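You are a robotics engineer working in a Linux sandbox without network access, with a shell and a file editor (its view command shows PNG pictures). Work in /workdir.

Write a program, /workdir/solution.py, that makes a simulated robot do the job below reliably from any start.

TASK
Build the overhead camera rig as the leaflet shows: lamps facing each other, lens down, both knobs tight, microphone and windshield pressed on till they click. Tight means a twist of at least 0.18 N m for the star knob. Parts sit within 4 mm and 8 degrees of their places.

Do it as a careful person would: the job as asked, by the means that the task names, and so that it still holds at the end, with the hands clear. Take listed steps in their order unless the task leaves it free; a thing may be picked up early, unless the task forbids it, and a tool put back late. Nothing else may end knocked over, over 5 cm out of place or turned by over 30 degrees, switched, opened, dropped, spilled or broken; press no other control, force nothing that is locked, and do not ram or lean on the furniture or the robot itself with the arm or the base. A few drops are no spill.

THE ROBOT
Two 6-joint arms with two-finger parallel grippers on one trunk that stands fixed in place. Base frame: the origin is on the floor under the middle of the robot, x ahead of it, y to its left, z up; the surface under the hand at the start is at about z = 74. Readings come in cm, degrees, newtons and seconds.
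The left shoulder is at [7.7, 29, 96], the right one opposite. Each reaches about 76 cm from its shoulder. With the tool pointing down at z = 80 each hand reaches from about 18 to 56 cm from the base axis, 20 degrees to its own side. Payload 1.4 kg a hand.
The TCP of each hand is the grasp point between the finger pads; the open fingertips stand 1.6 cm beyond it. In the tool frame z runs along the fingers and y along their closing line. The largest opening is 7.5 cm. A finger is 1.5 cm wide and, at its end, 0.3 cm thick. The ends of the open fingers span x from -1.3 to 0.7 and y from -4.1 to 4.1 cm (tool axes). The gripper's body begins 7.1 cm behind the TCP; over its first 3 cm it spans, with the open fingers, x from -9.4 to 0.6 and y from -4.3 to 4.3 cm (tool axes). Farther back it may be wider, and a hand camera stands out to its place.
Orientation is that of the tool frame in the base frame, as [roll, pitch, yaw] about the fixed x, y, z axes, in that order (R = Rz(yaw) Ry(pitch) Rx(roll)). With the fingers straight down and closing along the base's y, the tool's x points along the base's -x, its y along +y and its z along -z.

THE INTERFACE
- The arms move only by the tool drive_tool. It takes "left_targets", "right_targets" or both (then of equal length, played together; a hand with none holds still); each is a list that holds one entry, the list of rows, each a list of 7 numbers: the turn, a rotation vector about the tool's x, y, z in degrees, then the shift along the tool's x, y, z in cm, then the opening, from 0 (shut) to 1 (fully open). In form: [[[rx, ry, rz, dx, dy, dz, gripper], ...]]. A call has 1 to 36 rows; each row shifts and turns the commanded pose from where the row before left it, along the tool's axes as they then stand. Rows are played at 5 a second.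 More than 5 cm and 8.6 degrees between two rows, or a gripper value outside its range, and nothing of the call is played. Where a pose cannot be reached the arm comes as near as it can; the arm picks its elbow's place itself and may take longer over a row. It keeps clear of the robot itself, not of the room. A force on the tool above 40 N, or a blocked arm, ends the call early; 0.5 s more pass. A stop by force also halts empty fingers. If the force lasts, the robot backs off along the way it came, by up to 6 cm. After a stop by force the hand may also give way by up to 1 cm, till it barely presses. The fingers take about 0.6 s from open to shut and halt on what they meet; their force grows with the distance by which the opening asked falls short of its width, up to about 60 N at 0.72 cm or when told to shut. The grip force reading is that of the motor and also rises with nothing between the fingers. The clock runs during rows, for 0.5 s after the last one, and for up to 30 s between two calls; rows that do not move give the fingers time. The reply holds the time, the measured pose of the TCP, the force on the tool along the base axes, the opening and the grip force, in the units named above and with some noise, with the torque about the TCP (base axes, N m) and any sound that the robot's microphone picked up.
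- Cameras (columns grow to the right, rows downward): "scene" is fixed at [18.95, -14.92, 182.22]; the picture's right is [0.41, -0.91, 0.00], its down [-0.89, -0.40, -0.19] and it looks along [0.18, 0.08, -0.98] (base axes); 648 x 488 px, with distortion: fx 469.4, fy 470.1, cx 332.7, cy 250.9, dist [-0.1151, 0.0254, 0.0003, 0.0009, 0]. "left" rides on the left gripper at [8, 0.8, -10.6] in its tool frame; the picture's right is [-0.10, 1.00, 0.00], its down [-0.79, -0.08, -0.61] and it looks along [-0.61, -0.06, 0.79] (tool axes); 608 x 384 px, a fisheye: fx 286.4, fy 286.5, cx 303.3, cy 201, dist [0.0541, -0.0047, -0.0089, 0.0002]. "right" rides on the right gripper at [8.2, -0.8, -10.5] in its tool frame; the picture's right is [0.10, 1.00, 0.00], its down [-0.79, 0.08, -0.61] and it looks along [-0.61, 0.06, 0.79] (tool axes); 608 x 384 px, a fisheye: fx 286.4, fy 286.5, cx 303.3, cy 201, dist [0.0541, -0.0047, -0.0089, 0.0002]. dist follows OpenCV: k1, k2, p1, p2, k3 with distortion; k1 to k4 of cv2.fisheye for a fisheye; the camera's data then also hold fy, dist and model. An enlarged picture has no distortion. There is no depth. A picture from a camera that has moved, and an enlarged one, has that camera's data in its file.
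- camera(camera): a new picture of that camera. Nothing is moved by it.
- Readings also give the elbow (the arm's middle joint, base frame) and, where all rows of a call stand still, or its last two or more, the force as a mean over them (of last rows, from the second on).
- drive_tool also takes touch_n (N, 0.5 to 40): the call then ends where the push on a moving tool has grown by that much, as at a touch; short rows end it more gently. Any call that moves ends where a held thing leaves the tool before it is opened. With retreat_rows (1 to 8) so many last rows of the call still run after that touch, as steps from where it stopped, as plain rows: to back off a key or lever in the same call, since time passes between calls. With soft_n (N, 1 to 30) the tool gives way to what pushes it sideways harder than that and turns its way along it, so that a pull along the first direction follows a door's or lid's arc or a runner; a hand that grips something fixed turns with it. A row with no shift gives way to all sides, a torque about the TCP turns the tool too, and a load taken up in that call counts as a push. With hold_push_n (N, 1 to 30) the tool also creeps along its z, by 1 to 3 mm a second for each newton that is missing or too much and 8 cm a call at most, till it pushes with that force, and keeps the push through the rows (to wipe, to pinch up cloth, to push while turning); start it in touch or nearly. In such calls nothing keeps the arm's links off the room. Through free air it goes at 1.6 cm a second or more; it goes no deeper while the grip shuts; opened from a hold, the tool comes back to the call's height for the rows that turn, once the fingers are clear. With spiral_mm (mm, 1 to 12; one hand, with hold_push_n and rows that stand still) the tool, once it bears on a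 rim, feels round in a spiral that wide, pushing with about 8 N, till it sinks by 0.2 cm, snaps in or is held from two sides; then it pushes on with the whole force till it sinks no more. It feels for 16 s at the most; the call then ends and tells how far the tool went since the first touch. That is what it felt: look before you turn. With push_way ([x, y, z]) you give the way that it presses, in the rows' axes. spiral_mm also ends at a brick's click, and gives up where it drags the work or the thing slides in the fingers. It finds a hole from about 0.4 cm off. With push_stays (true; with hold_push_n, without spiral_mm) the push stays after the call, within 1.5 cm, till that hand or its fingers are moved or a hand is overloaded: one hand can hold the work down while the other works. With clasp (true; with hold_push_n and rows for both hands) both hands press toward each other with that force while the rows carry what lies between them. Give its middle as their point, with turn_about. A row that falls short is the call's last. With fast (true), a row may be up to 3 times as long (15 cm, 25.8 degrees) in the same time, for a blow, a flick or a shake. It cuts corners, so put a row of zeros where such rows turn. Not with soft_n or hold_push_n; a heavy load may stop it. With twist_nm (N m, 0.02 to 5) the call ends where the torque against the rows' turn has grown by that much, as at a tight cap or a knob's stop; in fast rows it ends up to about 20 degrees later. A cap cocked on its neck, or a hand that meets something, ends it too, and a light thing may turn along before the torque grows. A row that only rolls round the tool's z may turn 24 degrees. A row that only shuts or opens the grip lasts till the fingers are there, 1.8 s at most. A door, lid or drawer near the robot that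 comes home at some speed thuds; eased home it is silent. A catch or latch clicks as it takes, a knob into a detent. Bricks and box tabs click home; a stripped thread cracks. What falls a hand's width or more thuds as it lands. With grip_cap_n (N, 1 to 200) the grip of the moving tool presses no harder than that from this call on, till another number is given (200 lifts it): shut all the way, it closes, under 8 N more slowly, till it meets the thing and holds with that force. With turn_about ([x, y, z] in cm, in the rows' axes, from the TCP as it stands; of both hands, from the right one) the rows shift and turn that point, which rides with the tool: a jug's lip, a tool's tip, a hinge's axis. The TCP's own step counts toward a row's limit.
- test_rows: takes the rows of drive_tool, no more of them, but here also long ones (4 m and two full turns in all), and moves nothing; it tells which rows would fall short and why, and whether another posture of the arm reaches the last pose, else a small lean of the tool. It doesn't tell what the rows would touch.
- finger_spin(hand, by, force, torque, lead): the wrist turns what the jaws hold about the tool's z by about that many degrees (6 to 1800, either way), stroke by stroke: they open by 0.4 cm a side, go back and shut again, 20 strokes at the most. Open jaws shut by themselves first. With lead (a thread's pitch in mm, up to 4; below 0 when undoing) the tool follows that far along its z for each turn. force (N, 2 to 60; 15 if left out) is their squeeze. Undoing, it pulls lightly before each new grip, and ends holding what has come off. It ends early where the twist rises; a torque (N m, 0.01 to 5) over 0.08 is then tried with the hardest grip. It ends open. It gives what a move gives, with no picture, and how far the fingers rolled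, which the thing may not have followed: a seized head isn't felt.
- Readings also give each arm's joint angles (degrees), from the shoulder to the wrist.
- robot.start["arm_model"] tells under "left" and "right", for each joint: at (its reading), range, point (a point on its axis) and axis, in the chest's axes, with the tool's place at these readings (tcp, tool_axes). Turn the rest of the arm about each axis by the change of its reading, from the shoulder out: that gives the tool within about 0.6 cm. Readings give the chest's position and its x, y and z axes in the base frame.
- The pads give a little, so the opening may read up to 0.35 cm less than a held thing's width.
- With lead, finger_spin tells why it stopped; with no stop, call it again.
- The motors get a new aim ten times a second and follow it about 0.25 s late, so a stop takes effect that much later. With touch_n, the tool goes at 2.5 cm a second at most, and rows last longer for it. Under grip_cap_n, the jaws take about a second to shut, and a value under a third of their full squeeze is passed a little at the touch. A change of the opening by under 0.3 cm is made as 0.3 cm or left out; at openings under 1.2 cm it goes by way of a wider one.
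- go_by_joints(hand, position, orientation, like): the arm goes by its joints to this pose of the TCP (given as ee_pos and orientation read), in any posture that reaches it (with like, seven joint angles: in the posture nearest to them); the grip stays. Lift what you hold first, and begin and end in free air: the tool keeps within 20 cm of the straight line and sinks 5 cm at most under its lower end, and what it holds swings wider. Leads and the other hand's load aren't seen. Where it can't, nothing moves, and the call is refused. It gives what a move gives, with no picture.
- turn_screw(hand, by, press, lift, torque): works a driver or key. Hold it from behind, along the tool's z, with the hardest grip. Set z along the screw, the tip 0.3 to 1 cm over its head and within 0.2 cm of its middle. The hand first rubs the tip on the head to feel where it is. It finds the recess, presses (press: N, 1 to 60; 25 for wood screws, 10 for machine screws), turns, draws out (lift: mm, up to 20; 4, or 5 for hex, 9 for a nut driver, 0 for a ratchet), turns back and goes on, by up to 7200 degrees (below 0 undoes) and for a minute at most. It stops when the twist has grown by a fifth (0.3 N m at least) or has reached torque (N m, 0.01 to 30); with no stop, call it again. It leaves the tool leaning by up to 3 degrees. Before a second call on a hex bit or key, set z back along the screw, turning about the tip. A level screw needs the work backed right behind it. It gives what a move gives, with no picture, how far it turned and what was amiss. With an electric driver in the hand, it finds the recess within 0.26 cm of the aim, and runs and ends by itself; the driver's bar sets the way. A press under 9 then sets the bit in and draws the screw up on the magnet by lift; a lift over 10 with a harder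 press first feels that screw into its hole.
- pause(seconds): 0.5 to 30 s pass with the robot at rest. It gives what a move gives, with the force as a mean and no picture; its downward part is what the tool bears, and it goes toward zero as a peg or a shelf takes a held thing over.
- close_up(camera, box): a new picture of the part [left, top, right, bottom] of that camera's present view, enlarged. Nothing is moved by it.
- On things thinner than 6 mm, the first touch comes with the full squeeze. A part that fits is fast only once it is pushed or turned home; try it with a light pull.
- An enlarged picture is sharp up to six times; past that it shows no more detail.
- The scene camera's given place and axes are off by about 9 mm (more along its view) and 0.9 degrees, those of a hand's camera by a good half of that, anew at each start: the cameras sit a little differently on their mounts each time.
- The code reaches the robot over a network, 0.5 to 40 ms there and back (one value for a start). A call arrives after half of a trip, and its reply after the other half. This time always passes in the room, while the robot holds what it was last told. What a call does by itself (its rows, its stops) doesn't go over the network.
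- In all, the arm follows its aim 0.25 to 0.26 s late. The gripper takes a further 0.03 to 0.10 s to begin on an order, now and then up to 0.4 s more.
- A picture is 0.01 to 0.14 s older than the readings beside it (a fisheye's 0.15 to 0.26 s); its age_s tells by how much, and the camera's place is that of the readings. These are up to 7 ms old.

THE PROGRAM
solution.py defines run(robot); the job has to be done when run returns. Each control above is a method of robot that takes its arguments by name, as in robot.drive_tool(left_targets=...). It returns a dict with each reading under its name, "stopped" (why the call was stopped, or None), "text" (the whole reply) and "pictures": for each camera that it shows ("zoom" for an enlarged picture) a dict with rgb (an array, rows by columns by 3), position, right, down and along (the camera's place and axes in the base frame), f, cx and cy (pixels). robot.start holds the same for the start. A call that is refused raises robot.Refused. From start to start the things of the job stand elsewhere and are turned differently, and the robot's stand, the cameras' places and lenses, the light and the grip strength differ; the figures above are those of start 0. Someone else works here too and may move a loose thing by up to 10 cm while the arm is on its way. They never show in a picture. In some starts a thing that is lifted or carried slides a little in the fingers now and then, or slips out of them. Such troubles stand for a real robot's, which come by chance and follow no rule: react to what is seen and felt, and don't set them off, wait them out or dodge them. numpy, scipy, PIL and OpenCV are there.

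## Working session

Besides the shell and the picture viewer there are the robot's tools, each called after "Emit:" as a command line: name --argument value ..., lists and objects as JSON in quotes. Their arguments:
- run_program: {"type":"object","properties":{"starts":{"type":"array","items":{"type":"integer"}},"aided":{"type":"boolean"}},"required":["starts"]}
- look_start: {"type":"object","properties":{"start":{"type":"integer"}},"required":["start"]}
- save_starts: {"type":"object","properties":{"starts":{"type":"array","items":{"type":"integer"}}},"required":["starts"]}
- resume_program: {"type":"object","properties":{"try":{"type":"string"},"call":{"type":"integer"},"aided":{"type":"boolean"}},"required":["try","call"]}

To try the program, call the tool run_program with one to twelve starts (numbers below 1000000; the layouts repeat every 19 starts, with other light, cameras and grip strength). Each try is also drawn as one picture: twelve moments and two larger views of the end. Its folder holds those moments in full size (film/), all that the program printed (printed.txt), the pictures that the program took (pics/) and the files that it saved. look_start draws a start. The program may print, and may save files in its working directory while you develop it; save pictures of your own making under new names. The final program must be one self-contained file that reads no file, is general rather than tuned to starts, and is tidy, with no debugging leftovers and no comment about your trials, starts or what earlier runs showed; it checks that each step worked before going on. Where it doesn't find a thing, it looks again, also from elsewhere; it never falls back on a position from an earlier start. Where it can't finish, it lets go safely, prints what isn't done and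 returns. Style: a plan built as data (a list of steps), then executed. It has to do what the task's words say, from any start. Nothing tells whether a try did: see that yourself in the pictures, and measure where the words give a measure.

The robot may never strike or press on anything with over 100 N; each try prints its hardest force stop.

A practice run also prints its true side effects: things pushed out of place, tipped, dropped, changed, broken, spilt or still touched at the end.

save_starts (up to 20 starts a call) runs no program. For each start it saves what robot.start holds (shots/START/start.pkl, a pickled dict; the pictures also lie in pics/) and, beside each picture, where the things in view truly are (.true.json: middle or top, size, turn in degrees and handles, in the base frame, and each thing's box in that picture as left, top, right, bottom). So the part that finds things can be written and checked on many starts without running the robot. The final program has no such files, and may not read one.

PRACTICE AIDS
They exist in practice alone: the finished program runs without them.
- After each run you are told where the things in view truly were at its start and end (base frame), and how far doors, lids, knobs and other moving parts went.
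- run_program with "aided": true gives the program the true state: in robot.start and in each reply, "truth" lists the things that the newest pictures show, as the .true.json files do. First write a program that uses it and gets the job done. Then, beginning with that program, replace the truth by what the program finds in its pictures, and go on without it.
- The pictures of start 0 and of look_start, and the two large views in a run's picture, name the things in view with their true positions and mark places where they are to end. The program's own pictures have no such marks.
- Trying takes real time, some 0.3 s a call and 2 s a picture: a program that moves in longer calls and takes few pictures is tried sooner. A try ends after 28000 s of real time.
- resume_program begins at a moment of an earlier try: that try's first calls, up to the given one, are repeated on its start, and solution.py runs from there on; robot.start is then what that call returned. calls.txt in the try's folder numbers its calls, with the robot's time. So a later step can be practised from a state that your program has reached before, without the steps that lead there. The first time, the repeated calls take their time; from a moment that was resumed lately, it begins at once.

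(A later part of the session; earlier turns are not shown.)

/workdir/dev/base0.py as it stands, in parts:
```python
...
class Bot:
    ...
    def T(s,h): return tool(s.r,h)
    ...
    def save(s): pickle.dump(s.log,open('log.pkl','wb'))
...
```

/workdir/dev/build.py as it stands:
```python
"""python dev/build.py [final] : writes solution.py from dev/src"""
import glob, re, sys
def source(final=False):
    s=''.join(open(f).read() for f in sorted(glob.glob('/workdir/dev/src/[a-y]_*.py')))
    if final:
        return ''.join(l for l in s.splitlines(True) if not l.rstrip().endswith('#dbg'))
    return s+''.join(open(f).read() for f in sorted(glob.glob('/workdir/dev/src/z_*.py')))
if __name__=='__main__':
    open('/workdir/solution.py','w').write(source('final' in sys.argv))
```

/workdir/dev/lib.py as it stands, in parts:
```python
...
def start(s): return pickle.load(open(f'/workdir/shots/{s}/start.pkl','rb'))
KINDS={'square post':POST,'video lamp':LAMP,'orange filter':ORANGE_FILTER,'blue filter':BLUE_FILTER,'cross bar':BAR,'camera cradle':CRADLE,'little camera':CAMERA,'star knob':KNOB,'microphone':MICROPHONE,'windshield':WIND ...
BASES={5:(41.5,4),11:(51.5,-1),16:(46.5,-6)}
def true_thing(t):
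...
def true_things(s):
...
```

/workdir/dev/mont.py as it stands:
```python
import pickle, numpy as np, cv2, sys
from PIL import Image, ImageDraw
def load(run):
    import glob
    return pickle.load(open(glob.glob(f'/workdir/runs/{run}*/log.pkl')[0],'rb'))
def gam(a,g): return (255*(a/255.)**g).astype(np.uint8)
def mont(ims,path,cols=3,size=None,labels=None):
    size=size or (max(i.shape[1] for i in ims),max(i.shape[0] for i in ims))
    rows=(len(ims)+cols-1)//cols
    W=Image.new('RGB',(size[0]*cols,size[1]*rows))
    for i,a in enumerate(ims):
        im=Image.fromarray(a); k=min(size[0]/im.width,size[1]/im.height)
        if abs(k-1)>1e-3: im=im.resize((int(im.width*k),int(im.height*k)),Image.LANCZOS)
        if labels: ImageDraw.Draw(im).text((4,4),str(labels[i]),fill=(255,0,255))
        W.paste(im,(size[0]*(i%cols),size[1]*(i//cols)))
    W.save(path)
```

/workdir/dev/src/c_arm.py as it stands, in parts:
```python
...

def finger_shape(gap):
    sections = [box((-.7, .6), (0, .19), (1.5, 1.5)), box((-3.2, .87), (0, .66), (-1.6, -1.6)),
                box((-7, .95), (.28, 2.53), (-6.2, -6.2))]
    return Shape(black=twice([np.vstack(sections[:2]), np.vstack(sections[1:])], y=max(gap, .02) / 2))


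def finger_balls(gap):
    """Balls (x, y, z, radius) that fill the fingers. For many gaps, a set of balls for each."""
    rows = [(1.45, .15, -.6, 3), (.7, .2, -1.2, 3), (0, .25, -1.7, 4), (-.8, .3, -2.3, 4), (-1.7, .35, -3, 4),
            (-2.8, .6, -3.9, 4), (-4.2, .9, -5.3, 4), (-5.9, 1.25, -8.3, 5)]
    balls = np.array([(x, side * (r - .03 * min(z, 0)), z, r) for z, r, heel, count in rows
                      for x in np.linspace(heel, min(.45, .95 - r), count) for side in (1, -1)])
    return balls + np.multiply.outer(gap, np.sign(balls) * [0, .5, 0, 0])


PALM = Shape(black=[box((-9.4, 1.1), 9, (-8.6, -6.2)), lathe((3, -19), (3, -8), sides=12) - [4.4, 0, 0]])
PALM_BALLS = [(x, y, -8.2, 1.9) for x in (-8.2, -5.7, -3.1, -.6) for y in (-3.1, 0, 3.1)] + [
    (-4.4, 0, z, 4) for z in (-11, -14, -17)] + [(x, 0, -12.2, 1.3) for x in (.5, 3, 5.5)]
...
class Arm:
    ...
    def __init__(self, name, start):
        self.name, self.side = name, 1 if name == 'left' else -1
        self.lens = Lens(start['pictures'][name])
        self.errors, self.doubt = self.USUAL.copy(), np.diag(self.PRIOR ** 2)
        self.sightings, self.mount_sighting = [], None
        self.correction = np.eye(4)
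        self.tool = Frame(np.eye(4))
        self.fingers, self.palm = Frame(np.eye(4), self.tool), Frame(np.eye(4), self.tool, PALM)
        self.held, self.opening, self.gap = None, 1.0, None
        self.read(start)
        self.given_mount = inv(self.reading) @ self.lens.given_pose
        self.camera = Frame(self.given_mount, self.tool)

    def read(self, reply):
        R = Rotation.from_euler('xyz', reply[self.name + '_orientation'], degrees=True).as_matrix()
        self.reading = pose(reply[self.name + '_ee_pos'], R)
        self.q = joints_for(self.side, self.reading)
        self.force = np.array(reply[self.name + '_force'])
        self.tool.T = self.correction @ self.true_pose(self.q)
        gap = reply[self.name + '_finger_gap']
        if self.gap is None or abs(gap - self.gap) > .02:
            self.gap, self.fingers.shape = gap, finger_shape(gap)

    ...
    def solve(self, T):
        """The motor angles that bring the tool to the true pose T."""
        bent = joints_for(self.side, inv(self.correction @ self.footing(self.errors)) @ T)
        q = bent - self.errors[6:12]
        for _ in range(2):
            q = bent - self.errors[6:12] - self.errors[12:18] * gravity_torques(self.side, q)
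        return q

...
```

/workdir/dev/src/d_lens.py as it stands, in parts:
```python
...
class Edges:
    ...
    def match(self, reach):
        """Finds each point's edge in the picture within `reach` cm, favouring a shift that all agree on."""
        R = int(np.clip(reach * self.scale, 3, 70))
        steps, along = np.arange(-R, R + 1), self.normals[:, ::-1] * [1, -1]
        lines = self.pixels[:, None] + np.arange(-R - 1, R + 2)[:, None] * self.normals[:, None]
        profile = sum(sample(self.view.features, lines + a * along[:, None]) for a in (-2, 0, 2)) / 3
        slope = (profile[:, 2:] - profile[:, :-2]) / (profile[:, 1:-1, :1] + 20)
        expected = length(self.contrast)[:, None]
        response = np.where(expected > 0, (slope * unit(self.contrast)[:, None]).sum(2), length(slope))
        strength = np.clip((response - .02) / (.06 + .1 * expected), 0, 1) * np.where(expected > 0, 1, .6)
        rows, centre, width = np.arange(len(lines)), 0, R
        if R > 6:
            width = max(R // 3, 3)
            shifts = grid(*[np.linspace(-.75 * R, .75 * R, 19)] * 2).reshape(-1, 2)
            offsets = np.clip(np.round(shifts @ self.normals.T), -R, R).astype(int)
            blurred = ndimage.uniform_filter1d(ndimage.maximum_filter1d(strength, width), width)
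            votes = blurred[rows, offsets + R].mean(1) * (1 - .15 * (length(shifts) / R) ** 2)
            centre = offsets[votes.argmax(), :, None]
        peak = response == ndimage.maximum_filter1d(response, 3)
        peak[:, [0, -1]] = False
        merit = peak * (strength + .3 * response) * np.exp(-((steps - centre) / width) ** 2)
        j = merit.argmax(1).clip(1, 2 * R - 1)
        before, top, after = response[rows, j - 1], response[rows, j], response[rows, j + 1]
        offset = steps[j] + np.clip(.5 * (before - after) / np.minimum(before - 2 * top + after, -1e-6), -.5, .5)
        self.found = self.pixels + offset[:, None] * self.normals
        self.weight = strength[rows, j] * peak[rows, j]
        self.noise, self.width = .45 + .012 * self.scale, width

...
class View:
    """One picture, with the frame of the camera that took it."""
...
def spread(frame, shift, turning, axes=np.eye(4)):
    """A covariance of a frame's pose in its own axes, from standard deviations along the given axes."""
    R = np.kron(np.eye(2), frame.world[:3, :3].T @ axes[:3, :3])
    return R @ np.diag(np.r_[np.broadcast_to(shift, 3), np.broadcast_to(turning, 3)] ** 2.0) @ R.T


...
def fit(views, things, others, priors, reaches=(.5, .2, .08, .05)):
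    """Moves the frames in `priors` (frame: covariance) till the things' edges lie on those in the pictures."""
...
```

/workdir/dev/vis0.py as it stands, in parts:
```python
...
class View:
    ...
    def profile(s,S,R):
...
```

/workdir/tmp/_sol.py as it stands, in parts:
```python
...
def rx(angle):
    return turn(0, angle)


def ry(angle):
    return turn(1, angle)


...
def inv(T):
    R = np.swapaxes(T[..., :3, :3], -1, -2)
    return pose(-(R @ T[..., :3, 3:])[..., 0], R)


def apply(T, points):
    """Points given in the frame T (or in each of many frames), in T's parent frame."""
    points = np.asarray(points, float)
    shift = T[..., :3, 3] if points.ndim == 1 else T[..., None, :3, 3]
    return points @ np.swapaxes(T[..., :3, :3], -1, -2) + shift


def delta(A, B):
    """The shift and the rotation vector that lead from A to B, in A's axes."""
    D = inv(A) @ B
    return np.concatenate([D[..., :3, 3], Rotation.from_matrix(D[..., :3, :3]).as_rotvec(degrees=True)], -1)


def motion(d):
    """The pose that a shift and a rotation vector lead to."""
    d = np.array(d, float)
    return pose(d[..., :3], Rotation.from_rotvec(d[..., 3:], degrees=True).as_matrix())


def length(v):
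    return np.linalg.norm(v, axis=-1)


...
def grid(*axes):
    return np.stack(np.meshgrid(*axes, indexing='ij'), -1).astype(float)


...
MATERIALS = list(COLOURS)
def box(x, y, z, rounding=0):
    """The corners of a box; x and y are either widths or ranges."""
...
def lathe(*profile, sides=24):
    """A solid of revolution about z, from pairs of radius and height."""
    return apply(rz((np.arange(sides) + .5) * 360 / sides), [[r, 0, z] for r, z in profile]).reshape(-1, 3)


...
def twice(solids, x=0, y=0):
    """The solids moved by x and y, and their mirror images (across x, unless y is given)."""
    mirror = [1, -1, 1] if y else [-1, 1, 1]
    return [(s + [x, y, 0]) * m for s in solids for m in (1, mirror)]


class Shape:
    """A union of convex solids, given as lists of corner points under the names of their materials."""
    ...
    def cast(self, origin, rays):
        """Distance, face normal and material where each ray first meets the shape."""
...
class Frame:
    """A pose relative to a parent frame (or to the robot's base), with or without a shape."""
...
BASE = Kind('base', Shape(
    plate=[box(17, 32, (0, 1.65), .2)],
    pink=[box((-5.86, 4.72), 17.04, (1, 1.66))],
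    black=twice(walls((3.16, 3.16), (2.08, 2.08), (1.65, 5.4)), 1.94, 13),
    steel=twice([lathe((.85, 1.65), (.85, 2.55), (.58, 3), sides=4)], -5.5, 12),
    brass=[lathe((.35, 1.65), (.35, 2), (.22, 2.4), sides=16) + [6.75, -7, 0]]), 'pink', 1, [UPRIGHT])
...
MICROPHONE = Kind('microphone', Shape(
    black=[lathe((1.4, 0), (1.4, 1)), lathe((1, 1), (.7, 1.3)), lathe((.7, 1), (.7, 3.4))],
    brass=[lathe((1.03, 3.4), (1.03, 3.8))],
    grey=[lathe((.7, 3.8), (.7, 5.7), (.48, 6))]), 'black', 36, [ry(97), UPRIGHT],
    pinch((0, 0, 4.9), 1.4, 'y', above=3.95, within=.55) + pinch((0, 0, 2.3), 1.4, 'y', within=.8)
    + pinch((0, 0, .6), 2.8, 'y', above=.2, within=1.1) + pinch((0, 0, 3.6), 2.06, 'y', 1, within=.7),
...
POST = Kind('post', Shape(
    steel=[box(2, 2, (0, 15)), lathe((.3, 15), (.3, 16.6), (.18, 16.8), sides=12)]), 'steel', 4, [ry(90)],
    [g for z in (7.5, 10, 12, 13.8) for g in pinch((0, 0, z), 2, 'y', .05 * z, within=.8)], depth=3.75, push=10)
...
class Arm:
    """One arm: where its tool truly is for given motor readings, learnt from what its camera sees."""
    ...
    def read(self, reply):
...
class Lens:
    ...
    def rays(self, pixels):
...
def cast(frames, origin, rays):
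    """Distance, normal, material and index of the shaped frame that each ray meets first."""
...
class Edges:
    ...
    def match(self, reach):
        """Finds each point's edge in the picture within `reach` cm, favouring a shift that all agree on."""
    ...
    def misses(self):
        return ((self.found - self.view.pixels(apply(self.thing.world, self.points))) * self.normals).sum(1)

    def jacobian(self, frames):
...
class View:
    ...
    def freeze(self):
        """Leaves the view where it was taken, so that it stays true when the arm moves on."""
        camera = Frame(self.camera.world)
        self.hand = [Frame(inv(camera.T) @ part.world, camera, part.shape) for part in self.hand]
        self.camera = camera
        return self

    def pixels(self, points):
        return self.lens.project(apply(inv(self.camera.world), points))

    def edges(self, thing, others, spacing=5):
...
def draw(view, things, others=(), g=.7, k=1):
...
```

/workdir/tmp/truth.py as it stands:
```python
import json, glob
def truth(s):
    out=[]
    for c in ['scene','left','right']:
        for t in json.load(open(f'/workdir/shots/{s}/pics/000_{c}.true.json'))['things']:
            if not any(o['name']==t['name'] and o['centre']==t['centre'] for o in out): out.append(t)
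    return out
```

View /workdir/tmp/a.png

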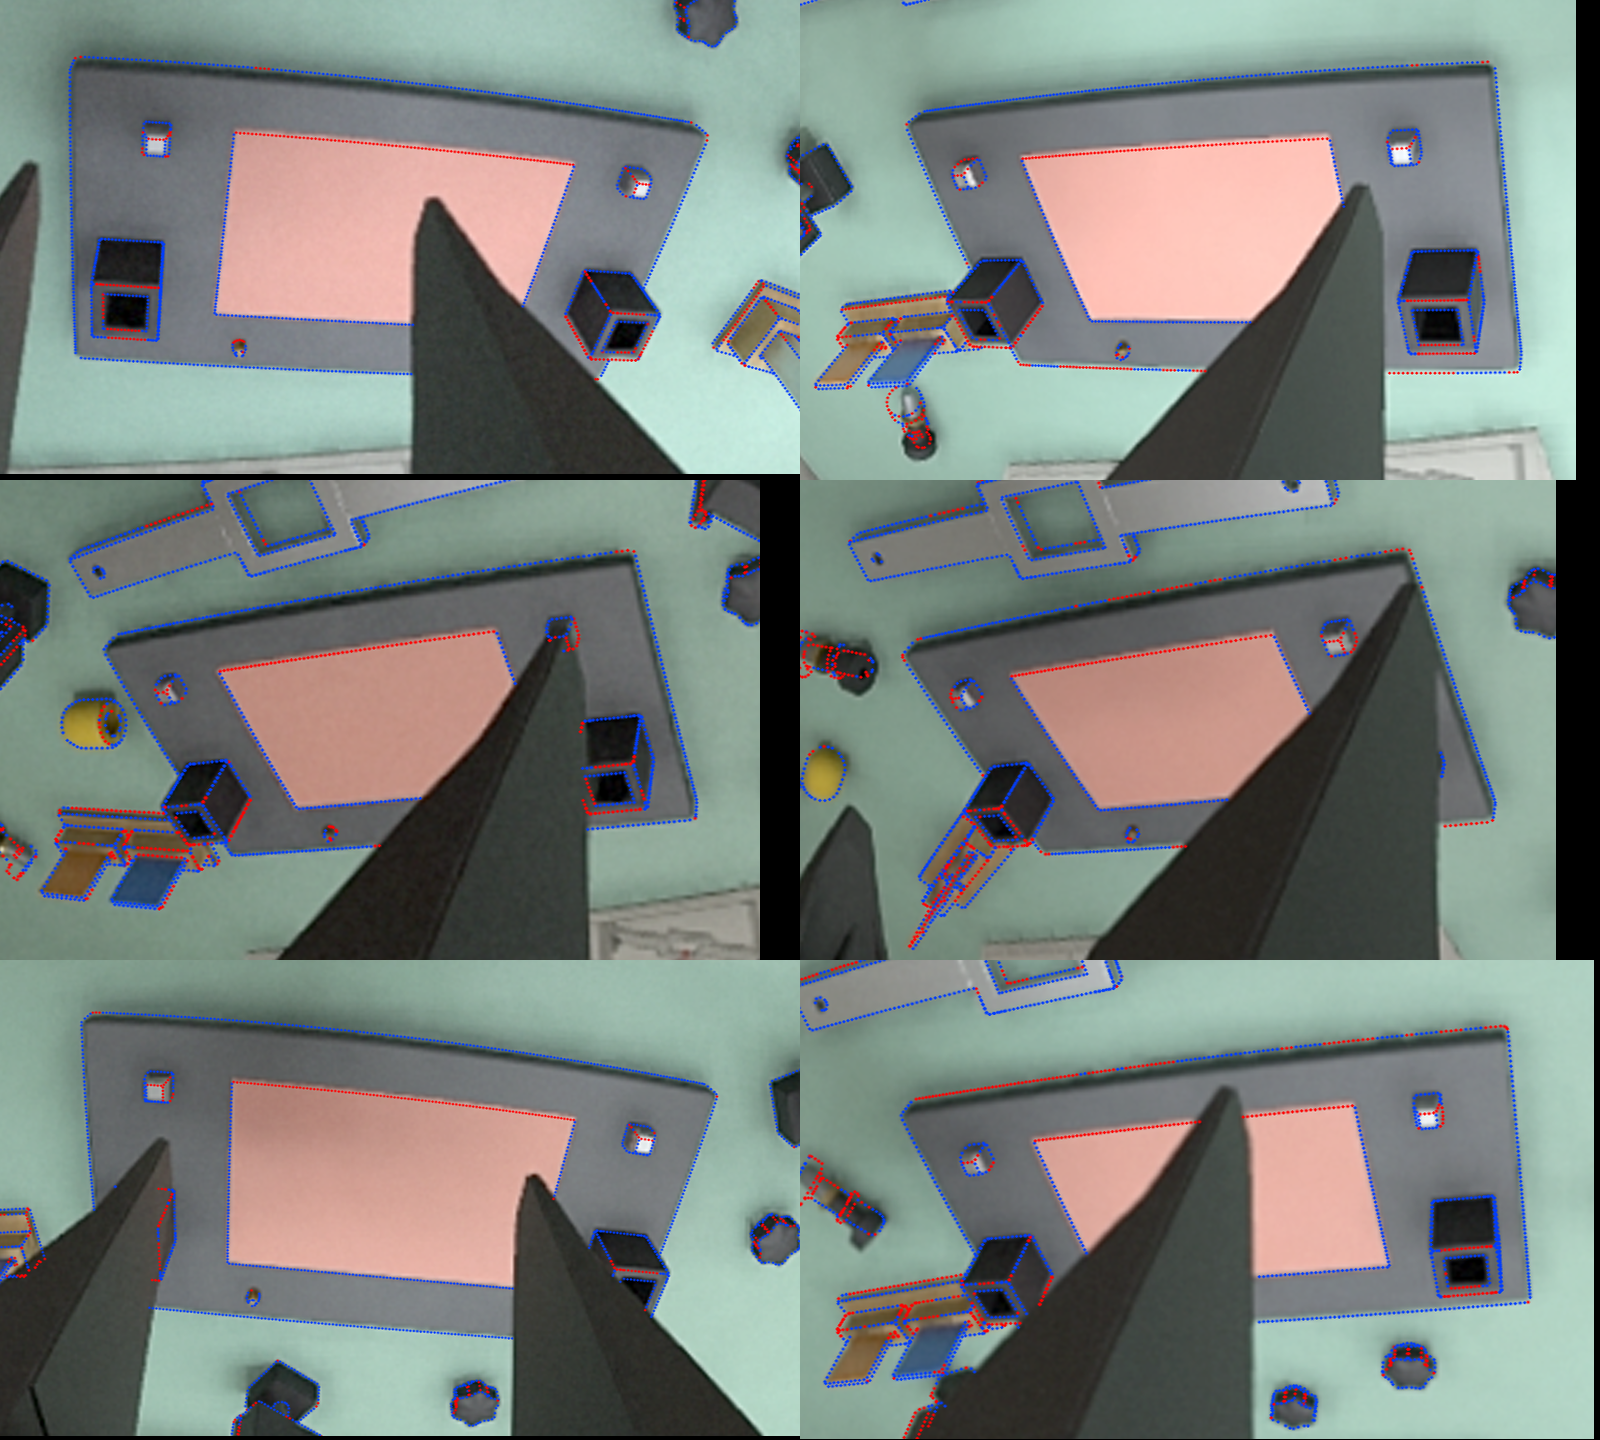

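```bash
cd /workdir; python - <<'E'
s=open('dev/src/d_lens.py').read()
s=s.replace("slope = (profile[:, 2:] - profile[:, :-2]) / (profile[:, 1:-1, :1] + 20)","slope = (profile[:, 2:] - profile[:, :-2]) / (profile[..., :1].mean(1, keepdims=True) + 20)")
open('dev/src/d_lens.py','w').write(s)
E
cat > tmp/t4.py <<'E'
exec(open('/workdir/dev/lib.py').read())
ims=[]
for s in range(19):
  for n in('left','right'):
    st=start(s); a=Arm(n,st); v=View(st['pictures'][n],a); M0=a.camera.T
    f=fit([v],[a.fingers],[],{a.camera:spread(a.camera,.6,1)},(1.6,1,.6,.4,.2,.1,.05)); print(s,n,delta(M0,a.camera.T),f.support[a.fingers].round(2),end=' | ' if n=='left' else '\n')
    ims.append((f.support[a.fingers],draw(v,[a.fingers],g=.5,k=1.3)))
print(np.sqrt(np.diag(np.linalg.inv(f.information[a.camera]))))
ims.sort(key=lambda x:x[0])
mont([i for _,i in ims[:3]+ims[-1:]],'tmp/a.png',cols=2)
E
python tmp/t4.py
```

```text
0 left [-0.35  0.01  0.48 -0.87 -0.26  0.34] 0.67 | 0 right [ 0.76  0.69 -0.08 -0.51 -1.19  0.16] 0.67
1 left [-0.39 -0.41  0.16 -0.53 -0.75  0.12] 0.72 | 1 right [-0.29 -0.15  0.48 -0.54  0.82 -0.82] 0.67
2 left [-0.08 -0.11  0.6  -0.94 -0.8   0.21] 0.72 | 2 right [ 0.04 -0.27 -0.39 -0.71  0.73 -0.65] 0.65
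3 left [-0.34 -0.01  0.53 -0.61 -0.3   0.87] 0.71 | 3 right [ 0.34  0.1   0.45 -0.96  0.6  -0.46] 0.73
4 left [ 0.42  0.28 -0.01 -0.63  0.01  0.53] 0.7 | 4 right [-0.04 -0.55 -0.37 -0.72  0.26 -0.68] 0.73
5 left [ 0.25 -0.08 -1.36  0.34 -0.31  0.89] 0.76 | 5 right [-0.51  0.   -0.72 -0.75  0.71 -0.55] 0.71
6 left [ 0.25 -0.13 -0.24 -0.45 -0.42  1.32] 0.73 | 6 right [-0.33  0.44  0.94 -0.89 -0.14  0.12] 0.66
7 left [ 0.39 -0.03 -0.38 -0.49 -0.64  1.21] 0.71 | 7 right [ 0.89 -0.12  0.07 -0.57  0.42 -0.16] 0.7
8 left [ 0.41 -0.3   0.41 -1.03 -0.37  0.13] 0.69 | 8 right [ 0.03 -0.38 -0.76 -0.53 -0.58 -0.05] 0.65
9 left [-0.28 -0.31  0.76 -1.31 -0.31 -0.24] 0.66 | 9 right [ 0.47 -0.01  0.3  -0.77  0.7  -0.32] 0.72
10 left [ 0.02 -0.33  0.42 -0.51 -0.37  0.18] 0.74 | 10 right [-0.52  0.13 -0.24 -0.39  0.47 -0.53] 0.7
11 left [-0.38  0.04  0.6  -0.13 -0.32 -0.19] 0.71 | 11 right [ 0.17  0.   -0.37 -0.52 -0.87  0.38] 0.71
12 left [ 0.03 -0.14  0.93 -0.86 -1.09  0.67] 0.73 | 12 right [ 0.3  -0.47 -0.34 -0.4  -0.8  -0.01] 0.72
13 left [ 0.12  0.12  0.55 -0.95 -0.36  0.43] 0.69 | 13 right [ 0.46  0.01 -0.18 -0.87  0.59 -0.67] 0.68
14 left [ 0.21  0.12  0.94 -0.74 -0.02  0.06] 0.73 | 14 right [ 0.12 -0.23  0.25 -0.34  0.55 -0.12] 0.77
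15 left [ 0.19 -0.37 -0.4  -0.75 -0.41  0.15] 0.69 | 15 right [ 0.52  0.09  0.57 -0.57  0.74 -0.62] 0.73
16 left [-0.2  -0.38 -0.46 -0.34  0.92 -0.56] 0.69 | 16 right [-0.06 -0.65  0.99 -0.31  0.72 -0.3 ] 0.67
17 left [ 0.21 -0.14  0.31 -0.43  0.06  0.82] 0.71 | 17 right [ 0.28  0.33  0.59 -0.88  0.99  0.03] 0.73
18 left [-0.16 -0.03 -1.09 -0.64 -0.68  1.02] 0.68 | 18 right [ 1.   -0.43  0.27 -0.51  0.44 -0.64] 0.76
[0.1  0.06 0.03 0.32 0.37 0.22]
```

View /workdir/tmp/a.png

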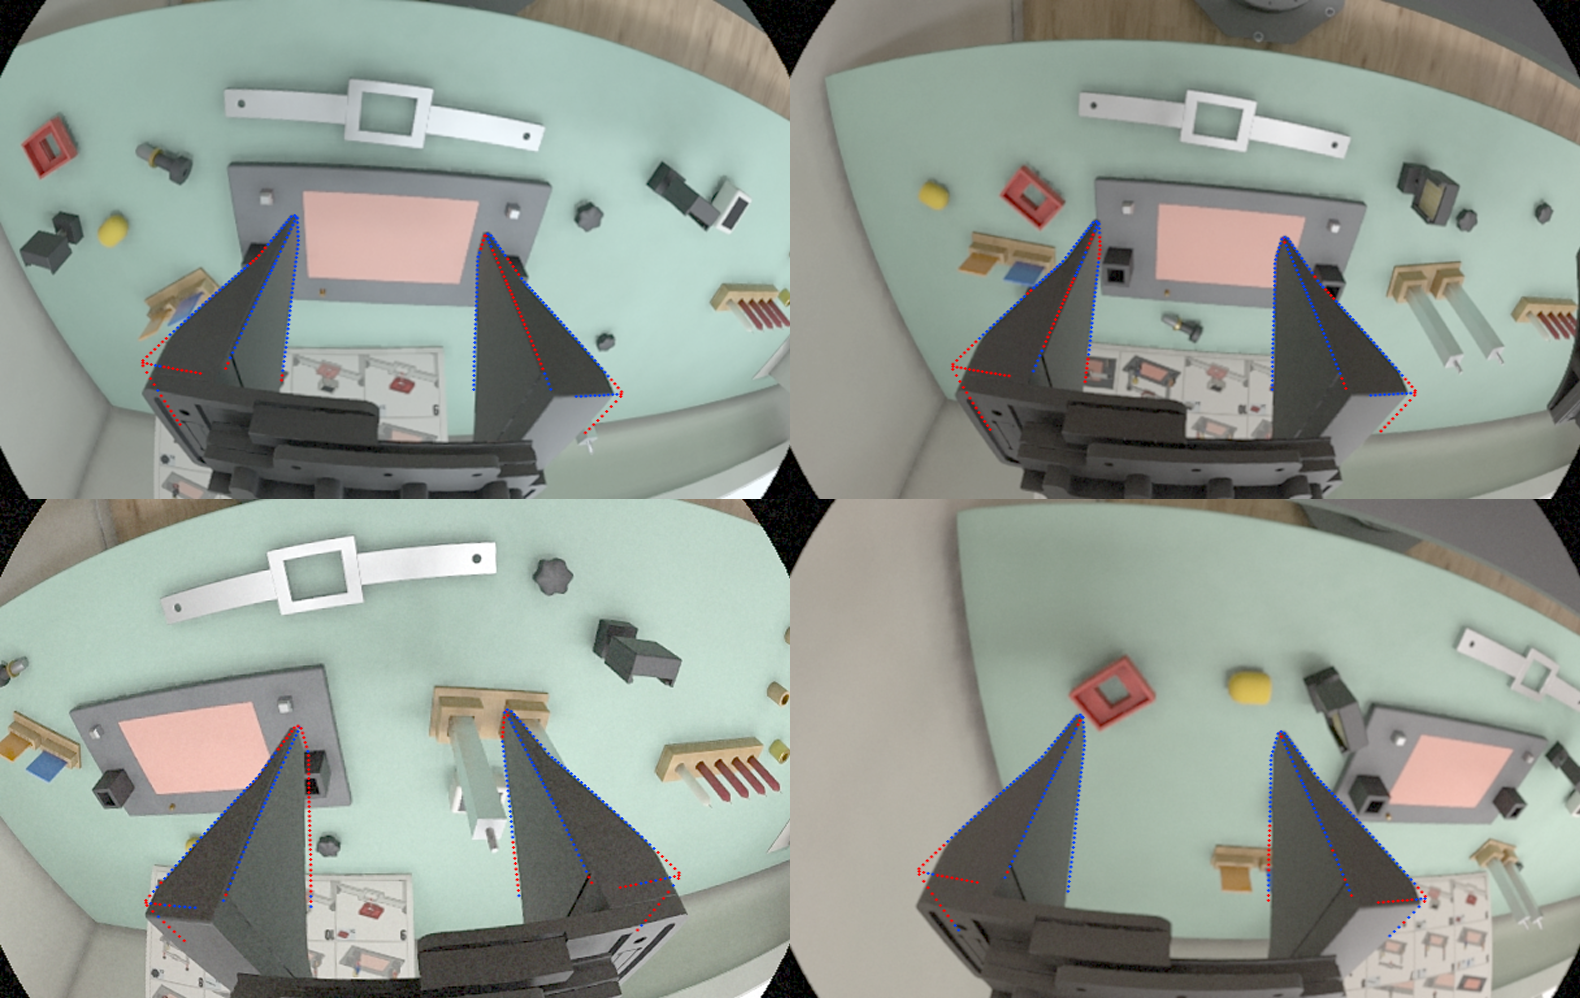

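```bash
cd /workdir; cat > dev/shapefit.py <<'E'
def shapefit(jobs, par, names, build, reaches=(.2,.1,.05,.05,.05), sigma=.15):
    """jobs: (views, things, others, priors); frames in priors are private to the job. build(par)->{key: Shape}; things have .key"""
    starts=[{f:f.T for f in j[3]} for j in jobs]
    for reach in reaches:
        S=build(par); dS=[{k:(v.corners-S[k].corners)/1e-3 for k,v in build({**par,n:par[n]+1e-3}).items()} for n in names]
        Hs=np.eye(len(names))/sigma**2; bs=np.zeros(len(names)); keep=[]; res=[]
        for (views,things,others,priors),st in zip(jobs,starts):
            for t in list(things)+list(others):
                if hasattr(t,'key'): t.shape=S[t.key]
            frames=list(priors); n=6*len(frames)
            P=linalg.block_diag(*[np.linalg.inv(priors[f]) for f in frames])
            H=np.zeros((n+len(names),)*2); b=np.zeros(len(H))
            for v in views:
                for t in things:
                    e=v.edges(t,[*things,*others])
                    if not e: continue
                    e.match(reach); r=e.misses(); J=e.jacobian(frames); Js=np.zeros((len(r),len(names)))
                    if hasattr(t,'key'):
                        A,B=t.shape.corners[t.shape.edges[:,0]],t.shape.corners[t.shape.edges[:,1]]
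                        u=np.clip(((e.points[:,None]-A)*(B-A)).sum(2)/((B-A)**2).sum(1),0,1); k=length(A+u[...,None]*(B-A)-e.points[:,None]).argmin(1); u=u[np.arange(len(k)),k][:,None]
                        for i,d in enumerate(dS):
                            dp=d[t.key][t.shape.edges[k,0]]*(1-u)+d[t.key][t.shape.edges[k,1]]*u
                            Js[:,i]=((v.pixels(apply(t.world,e.points+dp*1e-3))-v.pixels(apply(t.world,e.points)))*e.normals).sum(1)*1e3
                    J=np.c_[J,Js]; w=e.weight/(1+(r/max(.35*e.width,1.5*e.noise))**2)**2/e.noise**2*min(1,150/len(r))
                    H+=J.T@(J*w[:,None]); b+=J.T@(r*w); res+=list(np.abs(r[e.weight>.3])/e.scale)
            H[:n,:n]+=P; b[:n]-=P@np.concatenate([delta(st[f],f.T) for f in frames])
            Ai=np.linalg.inv(H[:n,:n]); Hs+=H[n:,n:]-H[n:,:n]@Ai@H[:n,n:]; bs+=b[n:]-H[n:,:n]@Ai@b[:n]; keep.append((frames,Ai,H[:n,n:],b[:n]))
        d=np.linalg.solve(Hs,bs)
        for i,nm in enumerate(names): par[nm]+=d[i]
        for frames,Ai,Hc,b in keep:
            for f,x in zip(frames,(Ai@(b-Hc@d)).reshape(-1,6)): f.T=f.T@motion(x)
    S=build(par)
    for j in jobs:
        for t in list(j[1])+list(j[2]):
            if hasattr(t,'key'): t.shape=S[t.key]
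    print('median miss cm',round(float(np.median(res)),4),' '.join(f'{n}={par[n]:.3f}({s:.3f})' for n,s in zip(names,np.sqrt(np.diag(np.linalg.inv(Hs))))))
E
echo "exec(open('/workdir/dev/shapefit.py').read())" >> dev/lib.py
python - <<'E'
s=open('dev/src/c_arm.py').read()
a=s.index('def finger_shape'); b=s.index('def finger_balls')
s=s[:a]+'''def finger_shape(gap):
    sections = [box((-.7, .6), (0, .19), (1.5, 1.5)), box((-3.2, .87), (0, .66), (-1.6, -1.6)),
                box((-7, .95), (.28, 2.53), (-6.2, -6.2))]
    return Shape(black=twice([np.vstack(sections[:2]), np.vstack(sections[1:])], y=max(gap, .02) / 2))


def palm_shape(gap):
    """The rest of the hand, roughly: it only serves to tell what is hidden."""
    return Shape(black=twice([box((-9.4, 1.1), (.05, 2.7), (-7, -4.6))], y=max(gap, .02) / 2)
                 + [box((-9.4, 1.1), 9, (-8.6, -6.2)), lathe((3, -19), (3, -8), sides=8) - [4.4, 0, 0]])


'''+s[b:]
s=s.replace("PALM = Shape(black=[box((-9.4, 1.1), 9, (-8.6, -6.2)), lathe((3, -19), (3, -8), sides=12) - [4.4, 0, 0]])\n","")
s=s.replace("Frame(np.eye(4), self.tool, PALM)","Frame(np.eye(4), self.tool)")
s=s.replace("self.gap, self.fingers.shape = gap, finger_shape(gap)","self.gap, self.fingers.shape, self.palm.shape = gap, finger_shape(gap), palm_shape(gap)")
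open('dev/src/c_arm.py','w').write(s)
E
cat > tmp/t5.py <<'E'
exec(open('/workdir/dev/lib.py').read())
par=dict(z0=1.5,f0=.6,b0=-.7,i0=0,o0=.19,z1=-1.6,f1=.87,b1=-3.2,i1=0,j1=.07,o1=.66,f2=.95,b2=-7,i2=.28,j2=.33,o2=2.53,g=0)
L=load('005'); F=[l for l in L if l['tag']=='fingers']; gaps=sorted({round(l['r'][l['cam']+'_finger_gap'],2) for l in F}|{7.49})
print(gaps)
def build(p):
    sec=[np.array([[p['f0'],p['i0'],p['z0']],[p['f0'],p['o0'],p['z0']],[p['b0'],p['i0'],p['z0']],[p['b0'],p['o0'],p['z0']]])]
    for k,z in(('1',p['z1']),('2',-6.2)):
        sec.append(np.array([[p['f'+k],p['i'+k],z],[p['f'+k],p['o'+k],z],[p['b'+k],p['j'+k],z],[p['b'+k],p['o'+k],z]]))
    return {g:Shape(black=twice([np.vstack(sec[:2]),np.vstack(sec[1:])],y=max(g,.02)/2)) for g in gaps}
jobs=[];M=[]
for s in range(19):
  for n in('left','right'):
    st=start(s); a=Arm(n,st); v=View(st['pictures'][n],a); M0=a.camera.T; pr={a.camera:spread(a.camera,(.3,.3,.6),.4,a.camera.world)}
    fit([v],[a.fingers],[],pr,(1.6,1,.6,.4,.2,.1,.05)); a.fingers.key=7.49; views=[v]; th=[a.fingers]
    jobs.append((views,th,[],pr,a,M0))
    if s==8:
        for l in F:
            if l['cam']!=n: continue
            b=Arm(n,st); g=round(l['r'][n+'_finger_gap'],2); b.camera=a.camera; b.fingers=Frame(np.eye(4),a.tool); b.fingers.key=g; b.palm=Frame(np.eye(4),a.tool,palm_shape(g))
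            w=View(l['pic'],b); w.edges=(lambda w,f,e:lambda t,o,sp=5:e(t,[],sp) if t is f else None)(w,b.fingers,w.edges); views.append(w); th.append(b.fingers)
        v.edges=(lambda f,e:lambda t,o,sp=5:e(t,[],sp) if t is f else None)(a.fingers,v.edges)
# priors must be centred on the given mount
import copy
def run(names):
    J=[]
    for views,th,o,pr,a,M0 in jobs: J.append((views,th,o,pr))
    src=open('/workdir/dev/shapefit.py').read().replace("starts=[{f:f.T for f in j[3]} for j in jobs]","starts=STARTS")
    g=dict(globals(),STARTS=[{j[4].camera:j[5]} for j in jobs]); exec(src,g); g['shapefit'](J,par,names,build,(.15,.15,.1,.1,.05,.05))
    D=np.array([delta(j[5],j[4].camera.T) for j in jobs]); print(D.mean(0),D.std(0))
run('z0 f0 b0 o0 z1 f1 b1 i1 j1 o1 f2 b2 i2 j2 o2'.split())
j=jobs[16]; mont([draw(v,[t],g=.45) for v,t in list(zip(j[0],j[1]))[1:]],'tmp/a.png',cols=4,size=(480,400))
E
python tmp/t5.py
```

```text
[0.0, 2.3, 4.5, 7.49, 7.5]
median miss cm 0.0067 z0=1.570(0.059) f0=0.644(0.047) b0=-0.563(0.047) o0=0.292(0.004) z1=-1.361(0.060) f1=0.854(0.046) b1=-2.961(0.052) i1=-0.013(0.003) j1=0.058(0.004) o1=0.628(0.005) f2=0.948(0.047) b2=-7.296(0.124) i2=0.221(0.009) j2=0.396(0.030) o2=2.525(0.027)
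[ 0.05  0.02  0.03  0.02  0.15 -0.04] [0.41 0.27 0.68 0.27 0.35 0.32]
```

View /workdir/tmp/a.png

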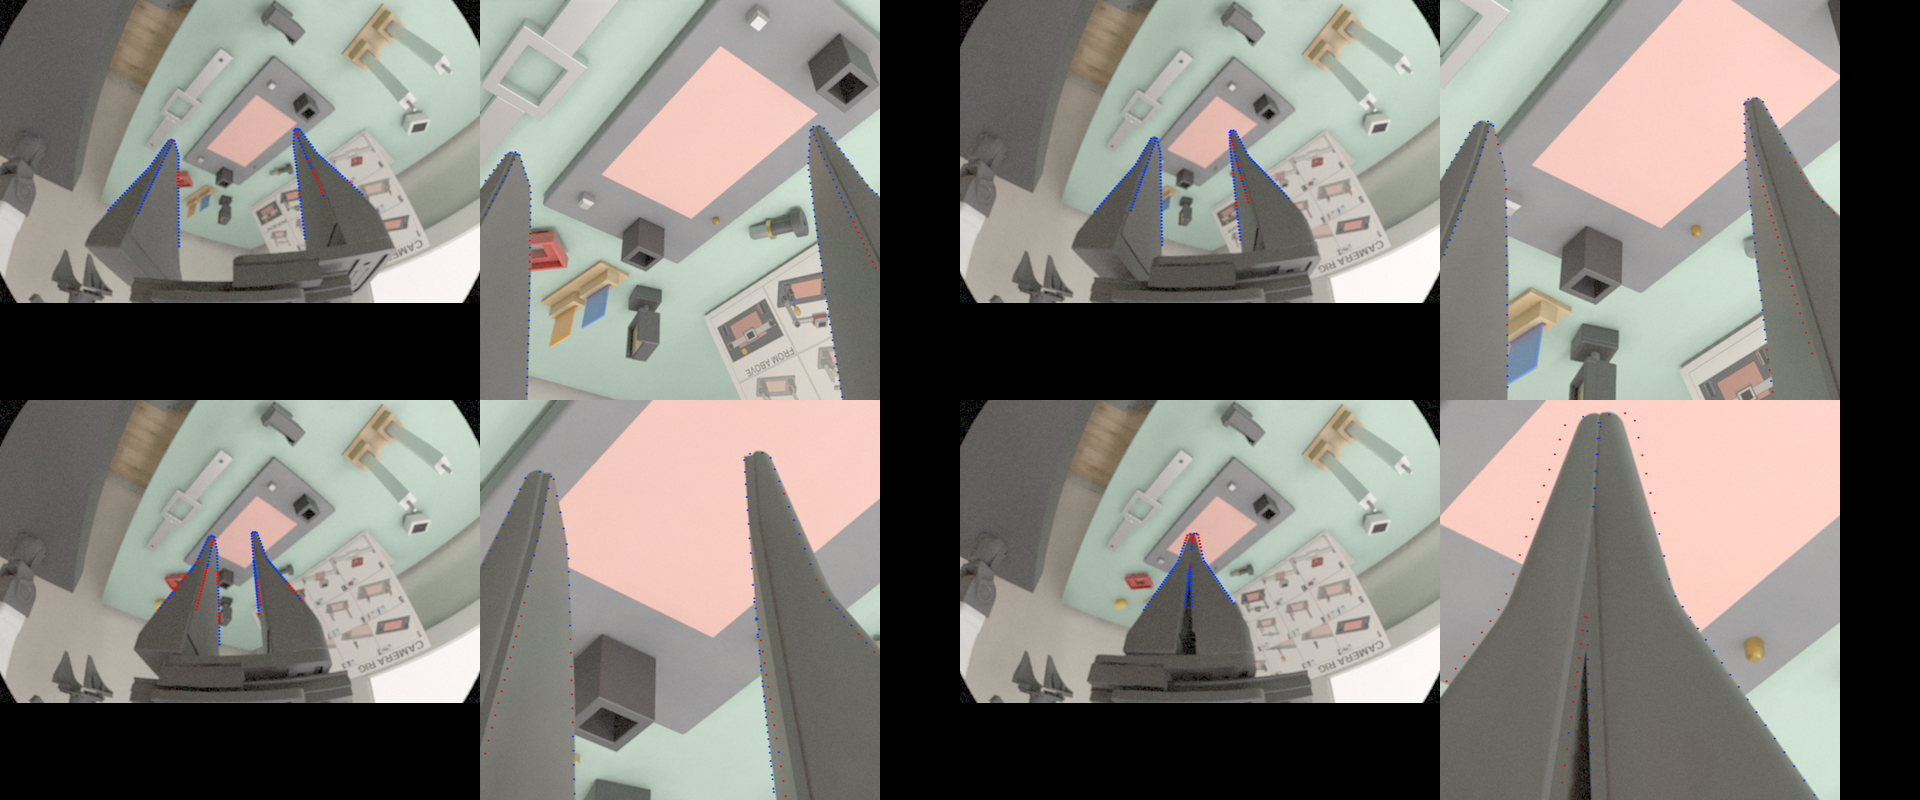

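```bash
cd /workdir; python - <<'E'
s=open('dev/src/c_arm.py').read()
a=s.index('    sections = [box((-.7'); b=s.index('    return Shape(black=twice([np.vstack(sections')
s=s[:a]+'''    sections = [box((-.57, .64), (0, .29), (1.58, 1.58)), box((-2.96, .85), (.01, .63), (-1.36, -1.36)),
                box((-7.3, .95), (.24, 2.52), (-6.2, -6.2))]
'''+s[b:]
open('dev/src/c_arm.py','w').write(s)
E
sed -i 's/11:(51.5,-1)/11:(51.5,-6)/' dev/lib.py
cat > tmp/t3.py <<'E'
exec(open('/workdir/dev/lib.py').read())
out={}
for s in map(int,sys.argv[2:]):
    st=start(s); th=true_things(s)
    for n in('left','right'):
        a=Arm(n,st); a.errors[:]=0; a.read(st); v=View(st['pictures'][n],a)
        fit([v],[a.fingers],[],{a.camera:spread(a.camera,(.4,.3,.7),.4,a.camera.world)},(1.6,1,.6,.3,.1)); M=a.camera.T
        v.freeze(); T0=v.camera.T; best=(0,None)
        use=[t for t in th if t.kind not in (POST,MICROPHONE)]
        for ax,ay in grid([-4,0,4],[-4,0,4]).reshape(-1,2):
            v.camera.T=T0@rx(ax)@ry(ay)
            f=fit([v],use,th,{v.camera:spread(v.camera,1.5,3)},(2.5,2,1.2,.8,.5))
            sc=sum(f.support.values())
            if sc>best[0]: best=(sc,v.camera.T)
        v.camera.T=best[1]; f=fit([v],use,th,{v.camera:spread(v.camera,2.5,4)},(1.2,1,.8,.5,.5,.3,.1))
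        rig=[t for t in th if t.kind is BASE][0]
        print(s,n,delta(T0,v.camera.T),round(sum(f.support.values()),1),round(f.support[rig],2),end=' | ' if n=='left' else '\n')
        out[s,n]=(v.camera.T,f.support[rig],M)
pickle.dump(out,open(f'tmp/cams{sys.argv[1]}.pkl','wb'))
E
export OMP_NUM_THREADS=1; python tmp/t3.py a 0 1 2 3 4 5 6 7 8 9 > tmp/o1.txt & python tmp/t3.py b 10 11 12 13 14 15 16 17 18 > tmp/o2.txt; wait; cat tmp/o1.txt tmp/o2.txt
cat >> dev/lib.py <<'E'
def start_view(s,n):
    C={**pickle.load(open('/workdir/tmp/camsa.pkl','rb')),**pickle.load(open('/workdir/tmp/camsb.pkl','rb'))}
    st=start(s); a=Arm(n,st); a.camera.T=C[s,n][2]; v=View(st['pictures'][n],a).freeze(); v.camera.T=C[s,n][0]; v.good=C[s,n][1]
    return v
E
cat > tmp/t6.py <<'E'
exec(open('/workdir/dev/lib.py').read())
import matplotlib; matplotlib.use('Agg'); import matplotlib.pyplot as plt
D={}
for s in range(19):
    th=true_things(s)
    for n in('left','right'):
        v=start_view(s,n)
        if v.good<.6: continue
        uv=grid(np.arange(608),np.arange(384)).transpose(1,0,2); T=v.camera.world; R=v.lens.rays(uv).reshape(-1,3)@T[:3,:3].T
        fr=th+v.hand; d,nr,m,ix=cast(fr,T[:3,3],R); P=T[:3,3]+R*((74-T[2,3])/R[:,2])[:,None]
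        rig=[t for t in th if t.kind is BASE][0].T[:3,3]; q=P-rig
        lab=(m*100+ix+1).reshape(384,608); 
        rgb=cv2.GaussianBlur(v.rgb,(0,0),.8).reshape(-1,3)+8
        F=np.c_[np.log(rgb.mean(1)),np.log(rgb[:,0]/rgb[:,1]),np.log(rgb[:,2]/rgb[:,1])]
        tab=(ix<0)&(q[:,0]>-20)&(q[:,0]<15)&(np.abs(q[:,1])<45)&(R[:,2]<0)
        ref=np.median(F[tab],0); D.setdefault('ref',[]).append(ref[None])
        inner=(ndimage.minimum_filter(lab,3)==ndimage.maximum_filter(lab,3)).ravel()
        rng=np.random.default_rng(0)
        def add(k,mask):
            X=F[mask&inner]-ref
            if len(X): D.setdefault(k,[]).append(X[rng.permutation(len(X))[:150 if k!='table' else 600]])
        add('table',tab); add('floor',(ix<0)&(q[:,0]<-27)&(q[:,0]>-45)&(np.abs(q[:,1])<45)&(R[:,2]<0)); add('wall',(ix<0)&(q[:,1]<-62)&(q[:,0]>-15)&(R[:,2]<-.3))
        for i,t in enumerate(th):
            if t.kind is MICROPHONE: continue
            for k in np.unique(t.shape.material):
                nm=MATERIALS[k]
                if nm=='steel': add('steel top',(ix==i)&(m==k)&(nr[:,2]>.9)); add('steel side',(ix==i)&(m==k)&(nr[:,2]<.9))
                else: add(nm,(ix==i)&(m==k))
D={k:np.vstack(x) for k,x in D.items()}; pickle.dump(D,open('tmp/col.pkl','wb'))
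for k,X in D.items(): print(f'{k:11s}',len(X),np.percentile(X,[5,50,95],axis=0).T.round(2).tolist())
E
python tmp/t6.py
```

```text
0 left [-0.33  0.53  0.02  0.67  4.21 -0.74] 7.6 0.8 | 0 right [-0.9   0.98 -0.09  3.47  1.08  0.  ] 8.5 0.85
1 left [-0.28 -0.4  -0.52 -1.58  2.48 -2.22] 6.0 0.8 | 1 right [ 0.26 -0.49 -0.2  -1.41  0.91  2.62] 7.5 0.83
2 left [ 0.3  -0.17  0.26 -0.88 -0.03  2.23] 8.4 0.92 | 2 right [-0.04 -0.09 -0.12 -0.53  0.61  1.58] 7.4 0.82
3 left [ 0.2   1.29 -0.17  4.98  1.65 -5.02] 8.4 0.89 | 3 right [ 0.25 -0.27 -0.33 -1.84 -2.58  1.92] 5.0 0.87
4 left [0.44 0.62 0.12 1.79 1.17 2.15] 7.7 0.89 | 4 right [0.32 0.56 0.03 0.49 0.68 2.96] 8.7 0.86
5 left [-0.38  0.25 -0.32  0.19  1.22 -2.24] 7.7 0.85 | 5 right [-0.34 -0.25  0.02 -1.48  1.3   1.07] 6.5 0.87
6 left [-0.12 -0.16  0.14 -1.01  1.63  1.16] 9.6 0.9 | 6 right [-0.19  0.41 -0.28  2.08 -0.21  1.24] 7.8 0.8
7 left [-0.38 -0.37 -0.09 -2.15  1.04 -2.49] 7.3 0.81 | 7 right [ 0.32 -0.46 -0.04 -2.23 -0.36 -0.15] 8.1 0.79
8 left [ 0.5   0.27 -0.07  0.33 -1.29  0.2 ] 8.6 0.77 | 8 right [-0.03  0.97  0.06  3.04 -2.95  0.01] 8.0 0.86
9 left [ 0.07  0.22 -0.09  0.31  1.02  0.15] 7.2 0.89 | 9 right [ 0.32  1.29 -0.27  4.25  1.88 -2.62] 5.1 0.77
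10 left [-0.25  0.64 -0.01  2.06  2.98 -3.16] 9.4 0.88 | 10 right [-0.19  0.6  -0.07  1.97 -0.08  1.22] 7.8 0.81
11 left [-0.1   0.2   0.01 -0.22 -1.55 -1.63] 7.2 0.86 | 11 right [-0.13  0.69 -0.03  1.81  2.16 -1.56] 7.0 0.82
12 left [-0.49 -0.92 -0.02 -4.78 -1.44  1.91] 8.5 0.85 | 12 right [-0.51 -0.68 -0.23 -2.94  3.21 -1.9 ] 8.3 0.75
13 left [-0.2  -0.16 -0.09 -1.1   0.5   0.33] 8.2 0.89 | 13 right [-0.46  0.04 -0.19 -0.08  2.5   0.37] 7.8 0.84
14 left [ 0.33 -0.04  0.01 -0.67 -1.19  0.75] 6.4 0.74 | 14 right [-0.18 -0.21 -0.27 -1.31  0.53 -0.14] 7.6 0.85
15 left [ 0.35  0.1  -0.26 -0.57 -1.21 -0.25] 7.6 0.87 | 15 right [ 0.05  0.19 -0.11 -0.7  -0.33  0.95] 5.9 0.74
16 left [ 0.41 -0.13 -0.18 -0.71 -1.69  0.98] 8.0 0.84 | 16 right [-0.36 -0.37 -0.4  -1.7  -1.92 -1.05] 6.5 0.82
17 left [ 0.45  0.67  0.43  0.48 -4.81 -0.1 ] 6.6 0.85 | 17 right [-0.11  0.49  0.04  1.66 -1.23  0.72] 7.6 0.89
18 left [0.53 0.54 0.04 1.55 0.35 3.19] 7.8 0.88 | 18 right [ 0.15 -0.05 -0.05 -0.86  1.05  0.56] 7.0 0.86Traceback (most recent call last):
  File "/workdir/tmp/t6.py", line 2, in <module>
    import matplotlib; matplotlib.use('Agg'); import matplotlib.pyplot as plt
    ^^^^^^^^^^^^^^^^^
ModuleNotFoundError: No module named 'matplotlib'
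```

```bash
cd /workdir; sed -i '/matplotlib/d' tmp/t6.py; cat >> tmp/t6.py <<'E'
from PIL import Image, ImageDraw
cols=dict(table=(0,200,0),floor=(120,70,20),wall=(150,150,200),black=(0,0,0),plate=(100,100,100),pink=(255,130,180),red=(255,0,0),yellow=(220,200,0),white=(0,200,220),wood=(200,140,60),blue=(0,0,255),orange=(255,100,0),led=(120,140,0),screen=(90,0,120))
cols['steel top']=(255,0,255); cols['steel side']=(0,110,110)
im=Image.new('RGB',(1600,800),'white'); d=ImageDraw.Draw(im)
for k,c in cols.items():
    for y,a,b in D[k][::max(1,len(D[k])//1200)]:
        d.rectangle([x:=200+a*330,z:=500-b*270,x+1,z+1],fill=c); d.rectangle([x:=1000+a*330,z:=250-y*240,x+1,z+1],fill=c)
for i,(k,c) in enumerate(cols.items()): d.text((5,5+12*i),k,fill=c)
im.save('tmp/a.png')
E
python tmp/t6.py
```

```text
ref         38 [[4.74, 4.89, 5.12], [-0.28, -0.23, -0.18], [-0.14, -0.12, -0.07]]
table       22800 [[-0.31, 0.01, 0.24], [-0.02, -0.0, 0.02], [-0.02, -0.0, 0.02]]
floor       5552 [[-2.85, -1.01, -0.16], [0.11, 0.25, 0.44], [-0.26, 0.04, 0.15]]
wall        4905 [[-1.35, -0.16, -0.01], [0.2, 0.22, 0.24], [0.0, 0.02, 0.06]]
steel top   8863 [[-0.34, 0.22, 0.62], [0.17, 0.21, 0.23], [0.06, 0.11, 0.14]]
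steel side  16409 [[-0.85, -0.3, 0.05], [-0.01, 0.11, 0.26], [-0.07, 0.02, 0.12]]
black       22466 [[-1.99, -1.28, -0.62], [-0.01, 0.18, 0.28], [-0.02, 0.09, 0.14]]
orange      3931 [[-0.91, -0.67, -0.35], [0.4, 0.61, 0.69], [-0.78, -0.56, -0.25]]
blue        3685 [[-1.03, -0.78, -0.41], [-0.35, -0.19, 0.26], [0.27, 0.49, 0.62]]
hole        431 [[-1.95, -0.91, -0.37], [0.02, 0.11, 0.47], [-1.2, 0.04, 0.11]]
white       4358 [[-0.47, -0.1, 0.37], [0.07, 0.14, 0.23], [-0.04, 0.01, 0.09]]
screen      3377 [[-1.52, -0.73, 0.07], [0.18, 0.21, 0.25], [0.08, 0.13, 0.17]]
yellow      3621 [[-0.81, -0.25, -0.0], [0.3, 0.39, 0.42], [-1.16, -1.07, -0.71]]
plate       5700 [[-1.08, -0.49, -0.21], [0.07, 0.2, 0.26], [0.05, 0.14, 0.15]]
pink        5700 [[-0.02, 0.16, 0.31], [0.57, 0.61, 0.64], [-0.0, 0.01, 0.03]]
brass       100 [[-1.04, -0.68, -0.17], [0.33, 0.4, 0.5], [-0.45, -0.26, -0.12]]
wood        10597 [[-0.93, -0.55, -0.14], [0.3, 0.42, 0.49], [-0.45, -0.3, -0.18]]
led         2987 [[-1.04, -0.64, -0.18], [0.22, 0.27, 0.3], [-0.35, -0.28, -0.18]]
red         4403 [[-1.42, -0.92, -0.48], [0.81, 1.19, 1.66], [-0.07, 0.01, 0.1]]
```

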